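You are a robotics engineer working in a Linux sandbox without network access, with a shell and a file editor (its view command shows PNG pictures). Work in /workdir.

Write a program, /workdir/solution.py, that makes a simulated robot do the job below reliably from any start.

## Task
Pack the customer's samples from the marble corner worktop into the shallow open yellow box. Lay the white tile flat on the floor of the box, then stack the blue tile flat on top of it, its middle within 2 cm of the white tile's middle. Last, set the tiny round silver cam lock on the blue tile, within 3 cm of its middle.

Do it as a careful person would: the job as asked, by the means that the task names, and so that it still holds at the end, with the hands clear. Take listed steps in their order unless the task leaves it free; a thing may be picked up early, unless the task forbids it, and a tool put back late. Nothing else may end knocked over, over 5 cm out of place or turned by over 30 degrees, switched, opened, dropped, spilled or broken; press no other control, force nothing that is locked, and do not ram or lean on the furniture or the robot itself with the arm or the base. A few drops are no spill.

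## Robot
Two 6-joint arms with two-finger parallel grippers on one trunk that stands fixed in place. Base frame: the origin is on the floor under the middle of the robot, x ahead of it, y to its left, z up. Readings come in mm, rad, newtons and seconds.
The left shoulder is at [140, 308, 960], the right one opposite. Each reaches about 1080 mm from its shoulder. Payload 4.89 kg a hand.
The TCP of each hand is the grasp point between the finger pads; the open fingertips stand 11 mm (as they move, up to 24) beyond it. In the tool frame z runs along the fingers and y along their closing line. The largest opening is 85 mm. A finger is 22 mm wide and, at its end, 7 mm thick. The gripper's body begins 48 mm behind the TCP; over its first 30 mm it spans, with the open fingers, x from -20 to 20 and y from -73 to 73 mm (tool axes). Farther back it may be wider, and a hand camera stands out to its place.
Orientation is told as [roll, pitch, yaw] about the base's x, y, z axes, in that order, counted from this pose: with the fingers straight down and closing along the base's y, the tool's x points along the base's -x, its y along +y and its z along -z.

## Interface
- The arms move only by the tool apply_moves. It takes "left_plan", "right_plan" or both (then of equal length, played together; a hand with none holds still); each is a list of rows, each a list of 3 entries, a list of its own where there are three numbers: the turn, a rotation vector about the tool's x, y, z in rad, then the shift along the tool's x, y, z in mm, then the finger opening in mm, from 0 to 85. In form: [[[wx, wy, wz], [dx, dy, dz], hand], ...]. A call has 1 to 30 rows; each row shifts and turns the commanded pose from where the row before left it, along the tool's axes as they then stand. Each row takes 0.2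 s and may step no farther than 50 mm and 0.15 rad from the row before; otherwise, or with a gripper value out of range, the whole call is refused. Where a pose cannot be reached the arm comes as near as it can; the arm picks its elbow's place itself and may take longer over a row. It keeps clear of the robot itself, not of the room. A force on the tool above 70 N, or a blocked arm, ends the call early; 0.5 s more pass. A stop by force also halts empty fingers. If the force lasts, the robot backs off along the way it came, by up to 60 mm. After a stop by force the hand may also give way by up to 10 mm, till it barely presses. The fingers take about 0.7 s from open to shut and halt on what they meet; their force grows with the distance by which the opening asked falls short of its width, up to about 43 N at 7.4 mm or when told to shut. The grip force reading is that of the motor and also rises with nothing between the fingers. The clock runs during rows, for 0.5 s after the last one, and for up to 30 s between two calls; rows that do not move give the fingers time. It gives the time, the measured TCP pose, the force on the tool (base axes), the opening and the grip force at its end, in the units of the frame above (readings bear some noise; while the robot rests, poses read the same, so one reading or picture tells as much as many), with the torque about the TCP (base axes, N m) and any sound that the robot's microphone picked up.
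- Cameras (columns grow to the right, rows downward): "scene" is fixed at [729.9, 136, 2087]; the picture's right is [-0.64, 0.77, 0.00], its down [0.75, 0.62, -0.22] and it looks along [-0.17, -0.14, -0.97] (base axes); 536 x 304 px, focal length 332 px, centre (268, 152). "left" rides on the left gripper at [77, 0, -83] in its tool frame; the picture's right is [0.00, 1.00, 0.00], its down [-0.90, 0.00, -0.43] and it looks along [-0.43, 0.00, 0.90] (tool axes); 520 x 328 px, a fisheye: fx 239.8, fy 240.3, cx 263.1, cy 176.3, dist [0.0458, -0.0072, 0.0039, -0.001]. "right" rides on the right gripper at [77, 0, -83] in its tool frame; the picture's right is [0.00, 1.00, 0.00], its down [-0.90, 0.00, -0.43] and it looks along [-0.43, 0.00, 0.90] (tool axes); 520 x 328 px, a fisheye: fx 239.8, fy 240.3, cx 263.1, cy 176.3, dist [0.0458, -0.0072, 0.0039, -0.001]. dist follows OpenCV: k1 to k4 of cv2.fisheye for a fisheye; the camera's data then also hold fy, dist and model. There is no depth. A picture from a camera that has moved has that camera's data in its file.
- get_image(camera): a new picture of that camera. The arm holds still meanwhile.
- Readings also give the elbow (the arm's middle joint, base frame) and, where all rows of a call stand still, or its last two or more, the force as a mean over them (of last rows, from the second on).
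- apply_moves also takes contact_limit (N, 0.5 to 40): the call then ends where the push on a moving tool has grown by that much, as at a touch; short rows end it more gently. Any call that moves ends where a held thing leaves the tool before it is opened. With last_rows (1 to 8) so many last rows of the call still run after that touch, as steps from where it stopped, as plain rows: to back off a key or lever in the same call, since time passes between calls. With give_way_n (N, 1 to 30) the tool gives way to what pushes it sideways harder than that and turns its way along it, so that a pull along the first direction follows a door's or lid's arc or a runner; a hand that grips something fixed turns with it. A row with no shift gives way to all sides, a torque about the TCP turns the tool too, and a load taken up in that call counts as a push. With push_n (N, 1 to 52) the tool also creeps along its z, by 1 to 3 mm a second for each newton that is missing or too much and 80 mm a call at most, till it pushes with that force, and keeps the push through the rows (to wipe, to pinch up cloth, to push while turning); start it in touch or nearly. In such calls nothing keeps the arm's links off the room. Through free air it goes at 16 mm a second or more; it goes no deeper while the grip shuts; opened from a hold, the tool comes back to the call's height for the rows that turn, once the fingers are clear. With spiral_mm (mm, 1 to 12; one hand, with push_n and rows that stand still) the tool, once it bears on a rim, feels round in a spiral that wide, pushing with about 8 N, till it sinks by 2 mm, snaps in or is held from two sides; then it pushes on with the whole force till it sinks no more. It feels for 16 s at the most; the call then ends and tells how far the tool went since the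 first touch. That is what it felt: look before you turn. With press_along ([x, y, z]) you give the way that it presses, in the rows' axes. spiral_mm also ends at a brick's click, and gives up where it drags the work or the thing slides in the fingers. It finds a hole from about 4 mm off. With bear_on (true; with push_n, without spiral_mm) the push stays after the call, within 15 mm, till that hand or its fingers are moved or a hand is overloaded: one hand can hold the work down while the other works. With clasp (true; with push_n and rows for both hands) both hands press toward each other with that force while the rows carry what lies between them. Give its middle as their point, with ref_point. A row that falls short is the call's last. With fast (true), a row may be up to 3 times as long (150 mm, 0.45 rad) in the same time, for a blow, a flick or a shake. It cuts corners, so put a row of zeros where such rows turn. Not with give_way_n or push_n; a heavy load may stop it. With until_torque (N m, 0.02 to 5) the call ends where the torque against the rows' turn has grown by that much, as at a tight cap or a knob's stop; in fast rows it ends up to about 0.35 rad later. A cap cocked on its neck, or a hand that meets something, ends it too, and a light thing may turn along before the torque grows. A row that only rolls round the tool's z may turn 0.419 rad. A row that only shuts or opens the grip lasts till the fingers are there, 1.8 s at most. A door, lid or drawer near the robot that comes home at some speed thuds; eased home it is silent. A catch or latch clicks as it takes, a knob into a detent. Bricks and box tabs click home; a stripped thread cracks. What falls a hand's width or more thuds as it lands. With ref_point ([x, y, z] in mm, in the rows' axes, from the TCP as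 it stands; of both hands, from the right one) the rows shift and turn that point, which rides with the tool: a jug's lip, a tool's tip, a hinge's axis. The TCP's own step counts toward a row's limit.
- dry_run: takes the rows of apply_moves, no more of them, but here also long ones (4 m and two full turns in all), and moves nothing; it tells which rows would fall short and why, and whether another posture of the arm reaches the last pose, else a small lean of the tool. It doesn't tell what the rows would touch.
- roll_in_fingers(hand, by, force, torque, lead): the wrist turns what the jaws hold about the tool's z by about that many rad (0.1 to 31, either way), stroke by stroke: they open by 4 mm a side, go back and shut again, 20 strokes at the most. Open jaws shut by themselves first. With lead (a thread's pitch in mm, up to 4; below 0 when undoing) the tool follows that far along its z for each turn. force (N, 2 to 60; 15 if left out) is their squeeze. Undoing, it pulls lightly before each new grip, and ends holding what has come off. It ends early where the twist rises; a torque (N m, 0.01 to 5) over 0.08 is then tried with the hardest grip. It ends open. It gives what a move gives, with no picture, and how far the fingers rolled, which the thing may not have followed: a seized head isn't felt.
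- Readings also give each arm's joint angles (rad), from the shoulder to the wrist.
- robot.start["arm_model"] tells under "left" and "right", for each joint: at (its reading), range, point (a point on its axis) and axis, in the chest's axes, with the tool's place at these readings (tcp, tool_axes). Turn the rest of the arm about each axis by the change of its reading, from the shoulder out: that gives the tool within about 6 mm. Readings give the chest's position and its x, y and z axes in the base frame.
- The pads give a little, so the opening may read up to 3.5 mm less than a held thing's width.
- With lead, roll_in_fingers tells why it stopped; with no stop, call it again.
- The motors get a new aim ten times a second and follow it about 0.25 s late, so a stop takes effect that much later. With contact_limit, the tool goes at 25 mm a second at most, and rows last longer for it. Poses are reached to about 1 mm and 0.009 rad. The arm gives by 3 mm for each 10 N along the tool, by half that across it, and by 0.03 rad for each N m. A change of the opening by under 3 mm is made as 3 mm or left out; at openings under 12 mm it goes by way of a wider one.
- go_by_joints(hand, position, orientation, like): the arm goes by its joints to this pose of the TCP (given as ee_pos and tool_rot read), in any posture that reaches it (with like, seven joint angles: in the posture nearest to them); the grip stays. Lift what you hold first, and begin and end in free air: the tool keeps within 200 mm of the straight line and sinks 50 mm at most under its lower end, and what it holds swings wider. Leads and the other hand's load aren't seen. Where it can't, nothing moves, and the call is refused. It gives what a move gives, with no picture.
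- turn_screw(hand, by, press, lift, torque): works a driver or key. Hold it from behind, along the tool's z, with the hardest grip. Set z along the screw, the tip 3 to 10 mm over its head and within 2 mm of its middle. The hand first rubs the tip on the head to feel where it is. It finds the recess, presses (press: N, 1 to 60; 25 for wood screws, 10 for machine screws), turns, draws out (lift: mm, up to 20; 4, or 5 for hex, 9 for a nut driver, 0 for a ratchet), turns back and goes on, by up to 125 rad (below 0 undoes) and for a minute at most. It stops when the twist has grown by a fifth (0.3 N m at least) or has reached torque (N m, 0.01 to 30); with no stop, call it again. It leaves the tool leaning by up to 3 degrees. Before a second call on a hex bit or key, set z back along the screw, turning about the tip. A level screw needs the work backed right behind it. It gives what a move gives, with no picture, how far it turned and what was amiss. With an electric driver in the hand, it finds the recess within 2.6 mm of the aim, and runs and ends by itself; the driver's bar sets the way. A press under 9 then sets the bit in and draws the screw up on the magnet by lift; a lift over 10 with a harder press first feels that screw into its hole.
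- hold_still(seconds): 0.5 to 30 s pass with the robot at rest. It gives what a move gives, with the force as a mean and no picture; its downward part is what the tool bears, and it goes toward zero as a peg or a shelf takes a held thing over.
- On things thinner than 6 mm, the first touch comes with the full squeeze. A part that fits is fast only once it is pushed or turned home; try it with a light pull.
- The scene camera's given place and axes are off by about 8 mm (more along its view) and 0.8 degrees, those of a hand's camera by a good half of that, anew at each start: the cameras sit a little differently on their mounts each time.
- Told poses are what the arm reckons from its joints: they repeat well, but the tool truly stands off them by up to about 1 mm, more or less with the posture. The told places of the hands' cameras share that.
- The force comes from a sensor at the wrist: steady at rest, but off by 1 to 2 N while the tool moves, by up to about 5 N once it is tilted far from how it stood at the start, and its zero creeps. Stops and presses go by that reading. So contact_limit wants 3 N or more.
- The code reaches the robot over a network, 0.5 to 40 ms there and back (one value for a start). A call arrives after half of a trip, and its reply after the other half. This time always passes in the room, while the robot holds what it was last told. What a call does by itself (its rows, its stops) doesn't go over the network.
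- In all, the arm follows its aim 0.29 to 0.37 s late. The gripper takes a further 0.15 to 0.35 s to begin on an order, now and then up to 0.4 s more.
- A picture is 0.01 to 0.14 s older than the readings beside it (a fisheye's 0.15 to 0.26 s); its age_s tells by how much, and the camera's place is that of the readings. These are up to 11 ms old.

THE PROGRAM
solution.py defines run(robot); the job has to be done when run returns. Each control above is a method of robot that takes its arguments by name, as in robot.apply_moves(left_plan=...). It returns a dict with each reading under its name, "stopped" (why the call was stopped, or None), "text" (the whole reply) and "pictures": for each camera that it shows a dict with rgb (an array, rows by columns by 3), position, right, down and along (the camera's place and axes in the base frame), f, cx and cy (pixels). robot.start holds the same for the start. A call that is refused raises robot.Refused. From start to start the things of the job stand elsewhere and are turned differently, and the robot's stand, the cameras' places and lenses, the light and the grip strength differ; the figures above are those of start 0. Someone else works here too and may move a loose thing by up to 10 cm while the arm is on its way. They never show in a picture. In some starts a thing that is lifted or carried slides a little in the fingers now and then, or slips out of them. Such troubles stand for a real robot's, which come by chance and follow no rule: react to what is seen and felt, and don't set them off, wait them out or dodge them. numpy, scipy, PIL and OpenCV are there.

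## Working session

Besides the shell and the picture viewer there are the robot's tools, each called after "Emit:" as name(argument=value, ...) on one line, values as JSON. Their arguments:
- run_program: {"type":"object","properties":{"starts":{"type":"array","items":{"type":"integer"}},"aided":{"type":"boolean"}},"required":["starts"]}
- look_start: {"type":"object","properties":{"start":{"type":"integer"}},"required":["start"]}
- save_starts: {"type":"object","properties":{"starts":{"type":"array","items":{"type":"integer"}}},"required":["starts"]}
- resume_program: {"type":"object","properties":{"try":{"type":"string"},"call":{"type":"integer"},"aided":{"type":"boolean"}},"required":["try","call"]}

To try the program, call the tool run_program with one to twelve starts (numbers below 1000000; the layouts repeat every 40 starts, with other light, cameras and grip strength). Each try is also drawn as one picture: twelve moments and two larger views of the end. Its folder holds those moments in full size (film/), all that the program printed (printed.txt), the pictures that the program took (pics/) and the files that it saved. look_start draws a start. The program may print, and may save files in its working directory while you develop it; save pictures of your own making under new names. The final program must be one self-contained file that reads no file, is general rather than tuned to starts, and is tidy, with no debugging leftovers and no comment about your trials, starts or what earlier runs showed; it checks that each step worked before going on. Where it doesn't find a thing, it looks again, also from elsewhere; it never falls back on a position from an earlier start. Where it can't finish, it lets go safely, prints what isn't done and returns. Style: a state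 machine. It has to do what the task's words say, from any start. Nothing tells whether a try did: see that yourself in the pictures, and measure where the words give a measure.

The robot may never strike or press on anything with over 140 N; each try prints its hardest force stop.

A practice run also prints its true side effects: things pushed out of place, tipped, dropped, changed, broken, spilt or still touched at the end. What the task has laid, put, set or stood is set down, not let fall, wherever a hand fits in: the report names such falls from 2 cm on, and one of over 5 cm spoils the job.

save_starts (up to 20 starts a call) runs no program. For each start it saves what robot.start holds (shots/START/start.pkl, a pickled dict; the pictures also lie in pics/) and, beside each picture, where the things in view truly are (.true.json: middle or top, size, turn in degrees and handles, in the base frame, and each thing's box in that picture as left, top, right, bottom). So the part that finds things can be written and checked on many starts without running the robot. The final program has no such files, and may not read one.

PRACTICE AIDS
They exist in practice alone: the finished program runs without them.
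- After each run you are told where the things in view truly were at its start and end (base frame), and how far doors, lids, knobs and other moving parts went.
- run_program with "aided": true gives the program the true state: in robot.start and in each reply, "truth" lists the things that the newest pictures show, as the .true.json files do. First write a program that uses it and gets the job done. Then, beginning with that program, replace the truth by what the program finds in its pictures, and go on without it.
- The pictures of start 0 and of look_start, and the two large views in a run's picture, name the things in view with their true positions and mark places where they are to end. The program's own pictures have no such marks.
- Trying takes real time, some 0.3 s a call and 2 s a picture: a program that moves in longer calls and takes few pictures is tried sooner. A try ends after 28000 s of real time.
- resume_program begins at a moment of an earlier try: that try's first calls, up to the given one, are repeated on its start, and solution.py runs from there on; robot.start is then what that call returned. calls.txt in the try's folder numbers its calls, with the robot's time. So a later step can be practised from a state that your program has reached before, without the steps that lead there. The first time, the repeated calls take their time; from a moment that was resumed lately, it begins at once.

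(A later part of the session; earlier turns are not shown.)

Emit:
run_program(starts=[30,31,32,33,34,35,36,37,38,39])

```text
start 30: the program ran to its end; ended at 276 s after 195 calls; force stops 0; side effects: none; picture: runs/055_start30/film.png
truly, at the start (base frame, mm): wall tile middle [866.0, 65.0, 934.0], turned 51.0 degrees; kit tray top [704.0, -432.0, 934.0], turned 6.0 degrees; wall tile middle [852.0, -118.0, 934.0], turned -90.0 degrees; cam lock middle [558.0, -264.0, 936.0], turned -118.0 degrees; kit tray middle [704.0, -432.0, 947.0], turned 6.0 degrees; left base top drawer middle [598.0, -343.0, 787.0], slid to 0.0 (shut 0.0, open 380.0)
truly, at the end (base frame, mm): wall tile middle [703.0, -431.0, 938.0], turned -84.0 degrees; kit tray top [704.0, -432.0, 934.0], turned 6.0 degrees; wall tile middle [702.0, -428.0, 946.0], turned -84.0 degrees; cam lock middle [701.0, -427.0, 956.0], turned -38.0 degrees; kit tray middle [704.0, -432.0, 947.0], turned 6.0 degrees; left base top drawer middle [598.0, -343.0, 787.0], slid to 0.0 (shut 0.0, open 380.0); hinge plate middle [795.0, -448.0, 1412.0], turned -176.0 degrees; hinge plate middle [797.0, -515.0, 1412.0], turned -180.0 degrees; faucet carton middle [1084.0, -390.0, 1005.0], turned 171.0 degrees
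truly, parts that move: left base top drawer slides from 0 (shut) to 380 (open) mm: 0 at the start, 0 to 0 on the way, 0 at the end; right sink cupboard door turns from 0 (shut) to 100 (open) degrees: 0 at the start, 0 to 0 on the way, 0 at the end; left base middle drawer slides from 0 (shut) to 380 (open) mm: 0 at the start, 0 to 0 on the way, 0 at the end
The blue tile slipped out of the fingers.
A finger came down on the blue tile or on something beside it.
The cam lock slipped out of the fingers.
Both tiles and the cam lock are packed.

start 31: the program ran to its end; ended at 153 s after 102 calls; force stops 0; side effects: none; picture: runs/055_start31/film.png
truly, at the start (base frame, mm): wall tile middle [864.0, 63.0, 934.0], turned 124.0 degrees; kit tray top [555.0, -242.0, 934.0], turned -4.0 degrees; wall tile middle [816.0, -179.0, 934.0], turned -90.0 degrees; cam lock middle [647.0, -385.0, 936.0], turned -6.0 degrees; kit tray middle [555.0, -242.0, 947.0], turned -4.0 degrees; hinge plate middle [745.0, -448.0, 1412.0], turned -176.0 degrees
truly, at the end (base frame, mm): kit tray top [555.0, -242.0, 934.0], turned -4.0 degrees; wall tile middle [555.0, -244.0, 946.0], turned -93.0 degrees; cam lock middle [555.0, -244.0, 956.0], turned -2.0 degrees; kit tray middle [555.0, -242.0, 947.0], turned -4.0 degrees; left base top drawer middle [548.0, -343.0, 787.0], slid to 0.0 (shut 0.0, open 380.0)
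truly, parts that move: left base top drawer slides from 0 (shut) to 380 (open) mm: 0 at the start, 0 to 0 on the way, 0 at the end
Both tiles and the cam lock are packed.

start 32: the program ran to its end; ended at 159 s after 104 calls; force stops 0; side effects: none; picture: runs/055_start32/film.png
truly, at the start (base frame, mm): wall tile middle [849.0, 45.0, 934.0], turned 44.0 degrees; kit tray top [549.0, -447.0, 934.0], turned -95.0 degrees; wall tile middle [740.0, -156.0, 934.0], turned -90.0 degrees; cam lock middle [720.0, -478.0, 936.0], turned 89.0 degrees; kit tray middle [549.0, -447.0, 947.0], turned -95.0 degrees
truly, at the end (base frame, mm): kit tray top [549.0, -447.0, 934.0], turned -95.0 degrees; wall tile middle [549.0, -449.0, 946.0], turned -5.0 degrees; cam lock middle [548.0, -450.0, 956.0], turned 84.0 degrees; kit tray middle [549.0, -447.0, 947.0], turned -95.0 degrees; left base top drawer middle [548.0, -343.0, 787.0], slid to 0.0 (shut 0.0, open 380.0); hinge plate middle [745.0, -448.0, 1412.0], turned -176.0 degrees; faucet carton middle [992.0, -417.0, 1005.0], turned 171.0 degrees; hinge plate middle [747.0, -515.0, 1412.0], turned -180.0 degrees
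truly, parts that move: left base top drawer slides from 0 (shut) to 380 (open) mm: 0 at the start, 0 to 0 on the way, 0 at the end
Both tiles and the cam lock are packed.

start 33: the program ran to its end; ended at 325 s after 181 calls; force stops 0; side effects: none; picture: runs/055_start33/film.png
truly, at the start (base frame, mm): wall tile middle [1050.0, 55.0, 934.0], turned 169.0 degrees; kit tray top [550.0, -257.0, 934.0], turned -123.0 degrees; wall tile middle [837.0, -142.0, 934.0], turned -90.0 degrees; cam lock middle [709.0, -379.0, 936.0], turned 137.0 degrees; kit tray middle [550.0, -257.0, 947.0], turned -123.0 degrees; left base top drawer middle [497.0, -344.0, 787.0], slid to 0.0 (shut 0.0, open 380.0)
truly, at the end (base frame, mm): wall tile middle [547.0, -261.0, 938.0], turned 147.0 degrees; kit tray top [550.0, -257.0, 934.0], turned -123.0 degrees; wall tile middle [548.0, -261.0, 946.0], turned -33.0 degrees; cam lock middle [548.0, -260.0, 956.0], turned 134.0 degrees; kit tray middle [550.0, -257.0, 947.0], turned -123.0 degrees; left base top drawer middle [497.0, -344.0, 787.0], slid to 0.0 (shut 0.0, open 380.0); hinge plate middle [695.0, -448.0, 1412.0], turned -176.0 degrees; hinge plate middle [697.0, -516.0, 1412.0], turned -180.0 degrees
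truly, parts that move: left base top drawer slides from 0 (shut) to 380 (open) mm: 0 at the start, 0 to 0 on the way, 0 at the end
The blue tile slipped out of the fingers.
Both tiles and the cam lock are packed.

start 34: the program ran to its end; ended at 277 s after 176 calls; force stops 0; side effects: none; picture: runs/055_start34/film.png
truly, at the start (base frame, mm): wall tile middle [1013.0, 29.0, 934.0], turned 19.0 degrees; kit tray top [557.0, -233.0, 934.0], turned -155.0 degrees; wall tile middle [842.0, -205.0, 934.0], turned -90.0 degrees; cam lock middle [761.0, -342.0, 936.0], turned 42.0 degrees; kit tray middle [557.0, -233.0, 947.0], turned -155.0 degrees; left base top drawer middle [548.0, -343.0, 787.0], slid to 0.0 (shut 0.0, open 380.0)
truly, at the end (base frame, mm): wall tile middle [559.0, -235.0, 938.0], turned 115.0 degrees; kit tray top [557.0, -233.0, 934.0], turned -155.0 degrees; wall tile middle [558.0, -235.0, 946.0], turned -65.0 degrees; cam lock middle [558.0, -236.0, 956.0], turned 39.0 degrees; kit tray middle [557.0, -233.0, 947.0], turned -155.0 degrees; left base top drawer middle [548.0, -343.0, 787.0], slid to 0.0 (shut 0.0, open 380.0)
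truly, parts that move: left base top drawer slides from 0 (shut) to 380 (open) mm: 0 at the start, 0 to 0 on the way, 0 at the end
The blue tile slipped out of the fingers.
The blue tile slipped out of the fingers.
Both tiles and the cam lock are packed.

start 35: the program ran to its end; ended at 167 s after 105 calls; force stops 0; side effects: none; picture: runs/055_start35/film.png
truly, at the start (base frame, mm): wall tile middle [866.0, 43.0, 934.0], turned -110.0 degrees; kit tray top [546.0, -419.0, 934.0], turned 133.0 degrees; wall tile middle [893.0, -72.0, 934.0], turned -90.0 degrees; cam lock middle [794.0, -264.0, 936.0], turned 62.0 degrees; kit tray middle [546.0, -419.0, 947.0], turned 133.0 degrees; left base top drawer middle [598.0, -343.0, 787.0], slid to 0.0 (shut 0.0, open 380.0); hinge plate middle [795.0, -448.0, 1412.0], turned -176.0 degrees
truly, at the end (base frame, mm): wall tile middle [548.0, -420.0, 938.0], turned -137.0 degrees; kit tray top [546.0, -419.0, 934.0], turned 133.0 degrees; wall tile middle [549.0, -417.0, 946.0], turned -137.0 degrees; cam lock middle [548.0, -414.0, 956.0], turned 74.0 degrees; kit tray middle [546.0, -419.0, 947.0], turned 133.0 degrees; left base top drawer middle [598.0, -343.0, 787.0], slid to 0.0 (shut 0.0, open 380.0); hinge plate middle [795.0, -448.0, 1412.0], turned -176.0 degrees
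truly, parts that move: left base top drawer slides from 0 (shut) to 380 (open) mm: 0 at the start, 0 to 0 on the way, 0 at the end
Both tiles and the cam lock are packed.

start 36: the program ran to its end; ended at 273 s after 193 calls; force stops 0; side effects: none; picture: runs/055_start36/film.png
truly, at the start (base frame, mm): wall tile middle [852.0, -50.0, 934.0], turned 154.0 degrees; kit tray top [600.0, -370.0, 934.0], turned -161.0 degrees; wall tile middle [733.0, -202.0, 934.0], turned -90.0 degrees; cam lock middle [763.0, -293.0, 936.0], turned -169.0 degrees; kit tray middle [600.0, -370.0, 947.0], turned -161.0 degrees; left base top drawer middle [598.0, -343.0, 787.0], slid to 0.0 (shut 0.0, open 380.0)
truly, at the end (base frame, mm): wall tile middle [600.0, -372.0, 938.0], turned 109.0 degrees; kit tray top [600.0, -370.0, 934.0], turned -161.0 degrees; wall tile middle [598.0, -373.0, 946.0], turned -72.0 degrees; cam lock middle [597.0, -376.0, 956.0], turned 157.0 degrees; kit tray middle [600.0, -370.0, 947.0], turned -161.0 degrees; left base top drawer middle [598.0, -343.0, 787.0], slid to 0.0 (shut 0.0, open 380.0)
truly, parts that move: left base top drawer slides from 0 (shut) to 380 (open) mm: 0 at the start, 0 to 0 on the way, 0 at the end; left base middle drawer slides from 0 (shut) to 380 (open) mm: 0 at the start, 0 to 0 on the way, 0 at the end
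The white tile slipped out of the fingers.
The blue tile slipped out of the fingers.
The cam lock slipped out of the fingers.
Both tiles and the cam lock are packed.

start 37: the program ran to its end; ended at 244 s after 148 calls; force stops 0; side effects: none; picture: runs/055_start37/film.png
truly, at the start (base frame, mm): wall tile middle [932.0, 40.0, 934.0], turned -171.0 degrees; kit tray top [670.0, -408.0, 934.0], turned 34.0 degrees; wall tile middle [794.0, -150.0, 934.0], turned -90.0 degrees; cam lock middle [532.0, -267.0, 936.0], turned 135.0 degrees
truly, at the end (base frame, mm): wall tile middle [671.0, -409.0, 938.0], turned 124.0 degrees; kit tray top [670.0, -408.0, 934.0], turned 34.0 degrees; wall tile middle [672.0, -409.0, 946.0], turned -56.0 degrees; cam lock middle [672.0, -409.0, 956.0], turned 139.0 degrees; kit tray middle [670.0, -408.0, 947.0], turned 34.0 degrees; hinge plate middle [695.0, -448.0, 1412.0], turned -176.0 degrees; left base top drawer middle [498.0, -343.0, 787.0], slid to 0.0 (shut 0.0, open 380.0); faucet carton middle [1027.0, -390.0, 1005.0], turned 171.0 degrees
truly, parts that move: left base top drawer slides from 0 (shut) to 380 (open) mm: 0 at the start, 0 to 0 on the way, 0 at the end; left base middle drawer slides from 0 (shut) to 380 (open) mm: 0 at the start, 0 to 0 on the way, 0 at the end
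The white tile slipped out of the fingers.
Both tiles and the cam lock are packed.

start 38: the program ran to its end; ended at 370 s after 209 calls; force stops 0; side effects: none; picture: runs/055_start38/film.png
truly, at the start (base frame, mm): wall tile middle [942.0, 55.0, 934.0], turned -159.0 degrees; kit tray top [625.0, -325.0, 934.0], turned 31.0 degrees; wall tile middle [818.0, -160.0, 934.0], turned -90.0 degrees; cam lock middle [876.0, -270.0, 936.0], turned -180.0 degrees; kit tray middle [625.0, -325.0, 947.0], turned 31.0 degrees; hinge plate middle [795.0, -448.0, 1412.0], turned -176.0 degrees; hinge plate middle [797.0, -515.0, 1412.0], turned -180.0 degrees
truly, at the end (base frame, mm): wall tile middle [626.0, -325.0, 938.0], turned 121.0 degrees; kit tray top [625.0, -325.0, 934.0], turned 31.0 degrees; wall tile middle [628.0, -325.0, 946.0], turned -60.0 degrees; cam lock middle [628.0, -324.0, 956.0], turned -180.0 degrees; kit tray middle [625.0, -325.0, 947.0], turned 31.0 degrees; left base top drawer middle [598.0, -343.0, 787.0], slid to 0.0 (shut 0.0, open 380.0); hinge plate middle [795.0, -448.0, 1412.0], turned -176.0 degrees; hinge plate middle [797.0, -515.0, 1412.0], turned -180.0 degrees
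truly, parts that move: left base top drawer slides from 0 (shut) to 380 (open) mm: 0 at the start, 0 to 0 on the way, 0 at the end; left base middle drawer slides from 0 (shut) to 380 (open) mm: 0 at the start, 0 to 0 on the way, 0 at the end
The fingers didn't get a proper hold of the white tile.
The fingers didn't get a proper hold of the white tile.
Both tiles and the cam lock are packed.

start 39: the program ran to its end; ended at 154 s after 103 calls; force stops 0; side effects: none; picture: runs/055_start39/film.png
truly, at the start (base frame, mm): wall tile middle [856.0, 28.0, 934.0], turned 121.0 degrees; kit tray top [566.0, -251.0, 934.0], turned 127.0 degrees; wall tile middle [815.0, -286.0, 934.0], turned -90.0 degrees; cam lock middle [717.0, -312.0, 936.0], turned 130.0 degrees; kit tray middle [566.0, -251.0, 947.0], turned 127.0 degrees; left base top drawer middle [598.0, -343.0, 787.0], slid to 0.0 (shut 0.0, open 380.0)
truly, at the end (base frame, mm): wall tile middle [567.0, -252.0, 938.0], turned 37.0 degrees; kit tray top [566.0, -251.0, 934.0], turned 127.0 degrees; wall tile middle [566.0, -251.0, 946.0], turned -143.0 degrees; cam lock middle [565.0, -250.0, 956.0], turned 142.0 degrees; kit tray middle [566.0, -251.0, 947.0], turned 127.0 degrees; left base top drawer middle [598.0, -343.0, 787.0], slid to 0.0 (shut 0.0, open 380.0); hinge plate middle [795.0, -448.0, 1412.0], turned -176.0 degrees
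truly, parts that move: left base top drawer slides from 0 (shut) to 380 (open) mm: 0 at the start, 0 to 0 on the way, 0 at the end; left base middle drawer slides from 0 (shut) to 380 (open) mm: 0 at the start, 0 to 0 on the way, 0 at the end
Both tiles and the cam lock are packed.
```

```bash
cd /workdir; cat src/[0-9]*.py | cmp - solution.py && echo "solution.py = final build"; cmp solution.py runs/055_start39/solution.py && echo "same as the file that ran"; ls runs/055_start31/film runs/055_start31/pics | head -50
python3 - <<'E'
import cv2,numpy as np
ims=[]
for s in range(30,40):
    im=cv2.imread(f'/workdir/runs/055_start{s}/film.png'); h,w=im.shape[:2]
    t=cv2.resize(im[int(h*.6):,w//2:],(480,300),interpolation=cv2.INTER_AREA)
    cv2.putText(t,str(s),(6,26),0,.9,(255,255,255),2); ims.append(t)
ims+=[np.zeros_like(ims[0])]*2
cv2.imwrite('/workdir/dev/ends.png',np.vstack([np.hstack(ims[i:i+3]) for i in range(0,12,3)]))
E
```

```text
solution.py = final build
same as the file that ran
runs/055_start31/film:
00_0s.png
01_11s.png
02_24s.png
03_38s.png
04_58s.png
05_70s.png
06_81s.png
07_93s.png
08_106s.png
09_121s.png
10_137s.png
11_153s.png

runs/055_start31/pics:
000_left.json
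000_left.png
000_right.json
000_right.png
000_scene.json
000_scene.png
007_right.json
007_right.png
011_right.json
011_right.png
014_right.json
014_right.png
018_right.json
018_right.png
021_right.json
021_right.png
025_right.json
025_right.png
028_right.json
028_right.png
032_right.json
032_right.png
035_right.json
035_right.png
039_right.json
039_right.png
042_right.json
042_right.png
047_right.json
047_right.png
055_right.json
055_right.png
061_right.json
061_right.png
069_right.json
```

View /workdir/dev/ends.png

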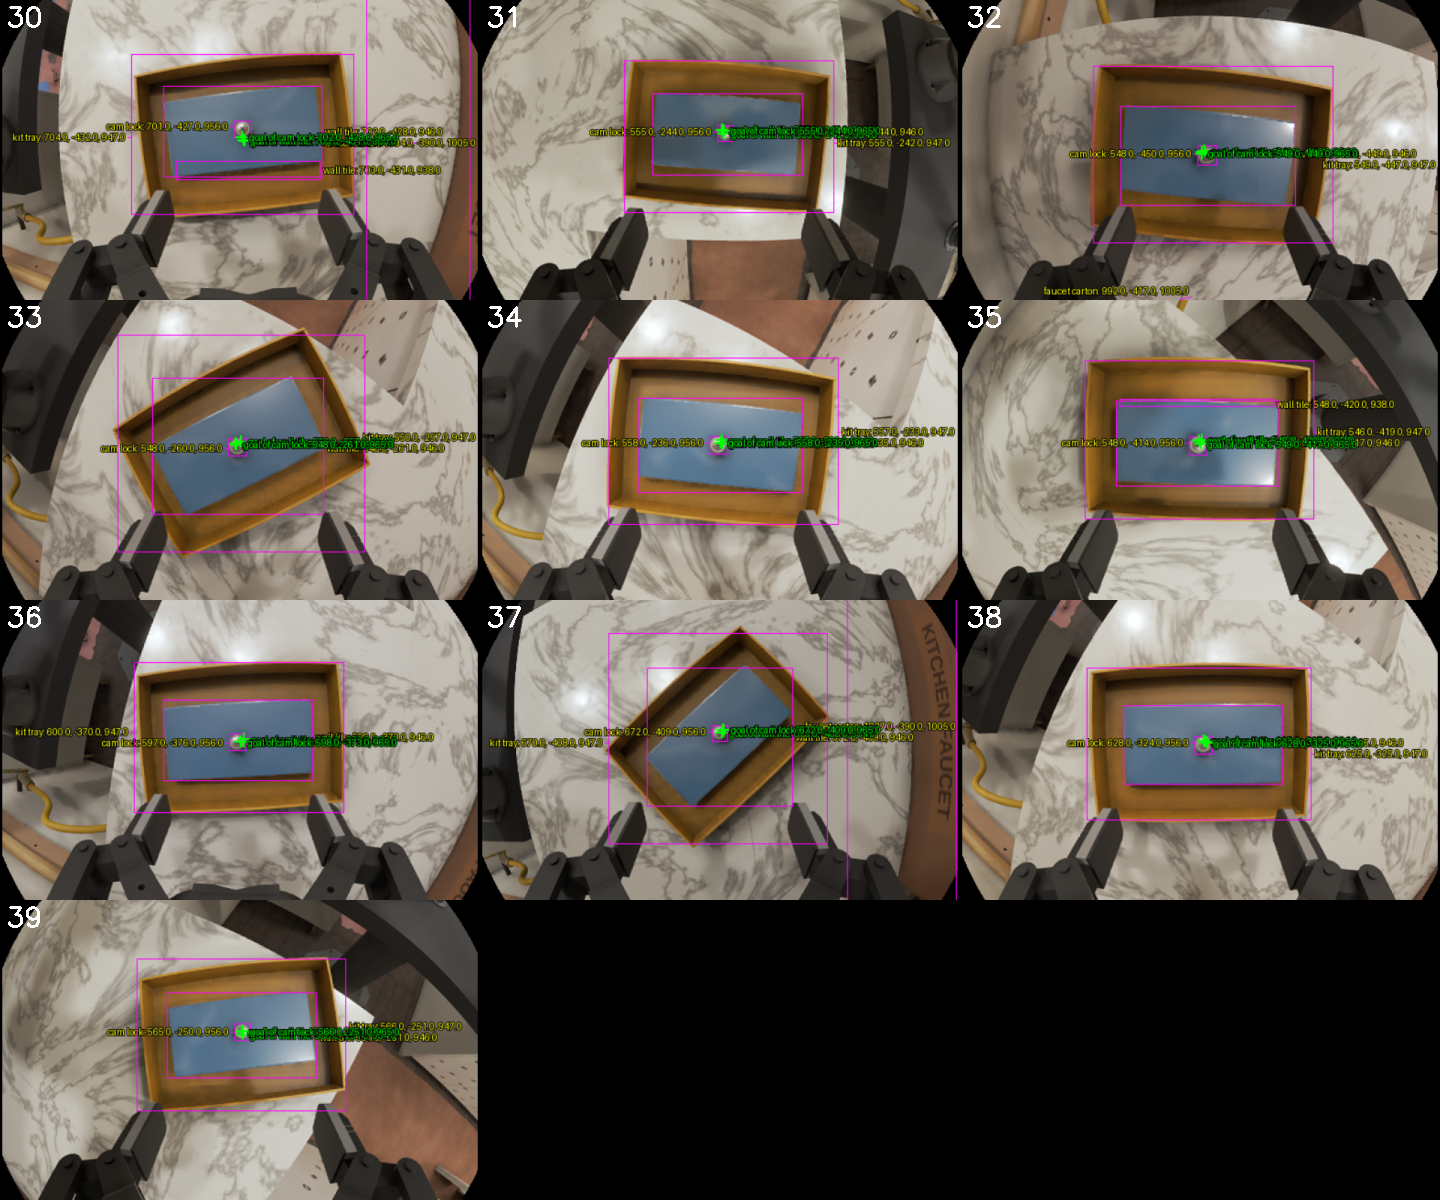

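```bash
cd /workdir && cat src_055/[0-9]*.py | cmp - solution.py && echo "identical to evaluated build" && python3 -m py_compile solution.py && echo "compiles" && wc -l solution.py
```

```text
identical to evaluated build
compiles
1492 solution.py
```

View /workdir/dev/ends.png

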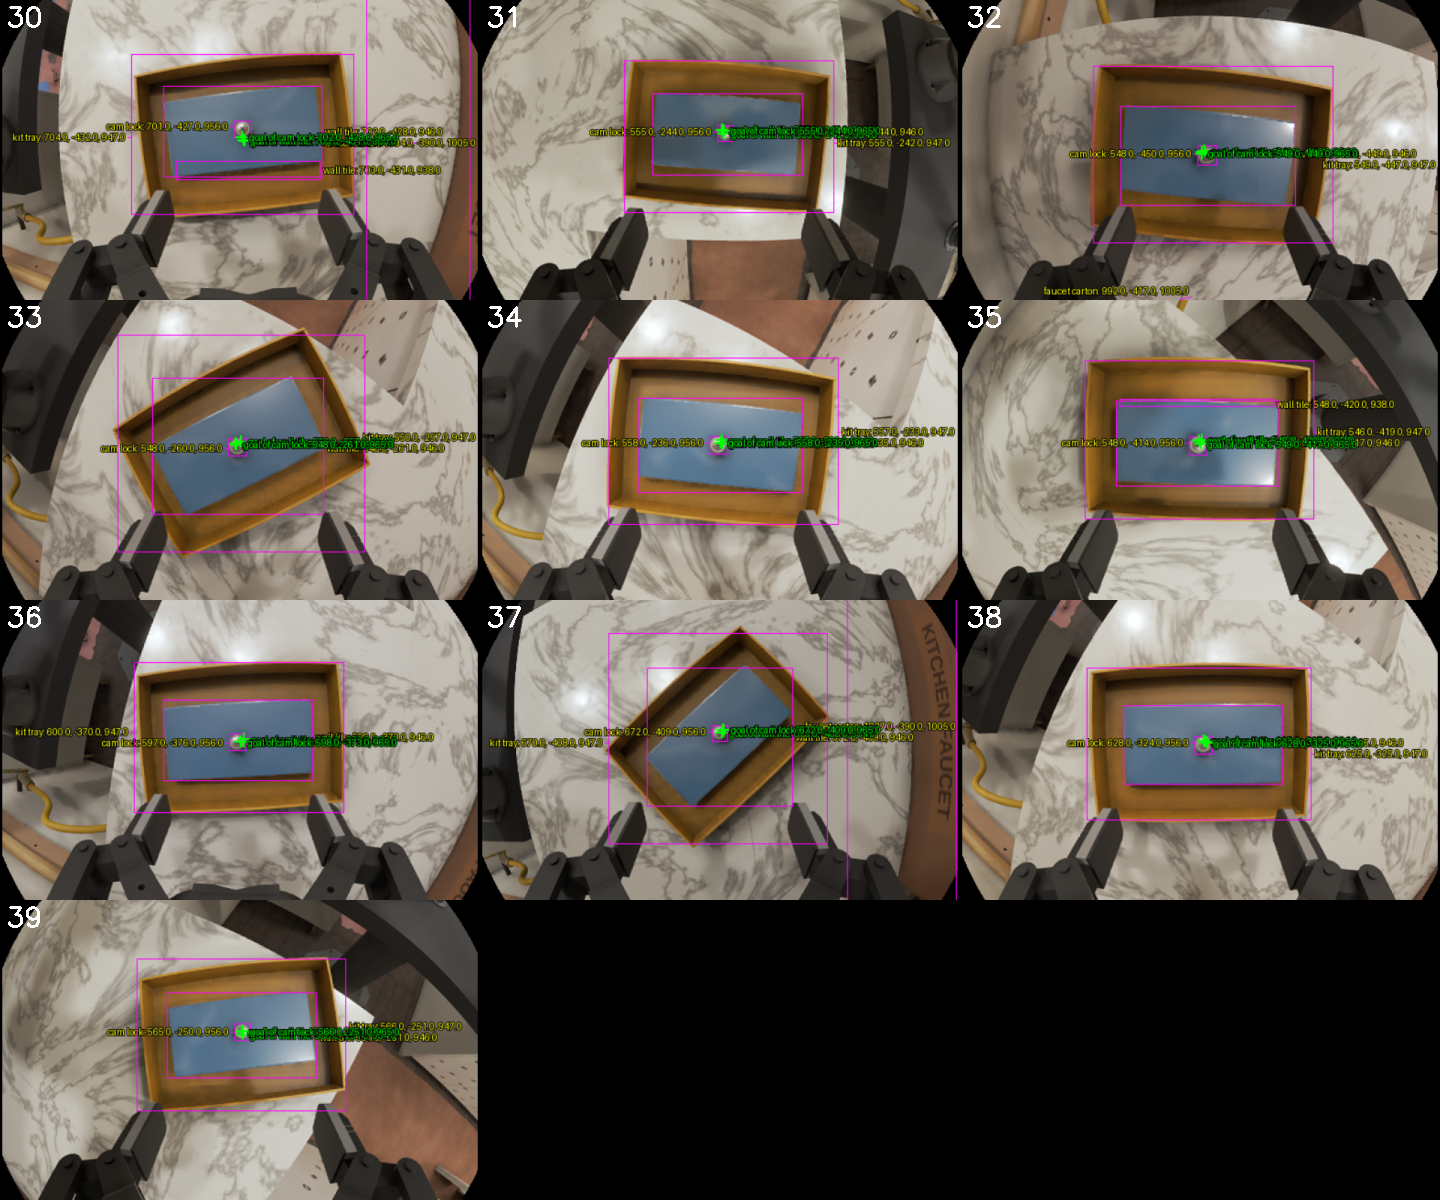

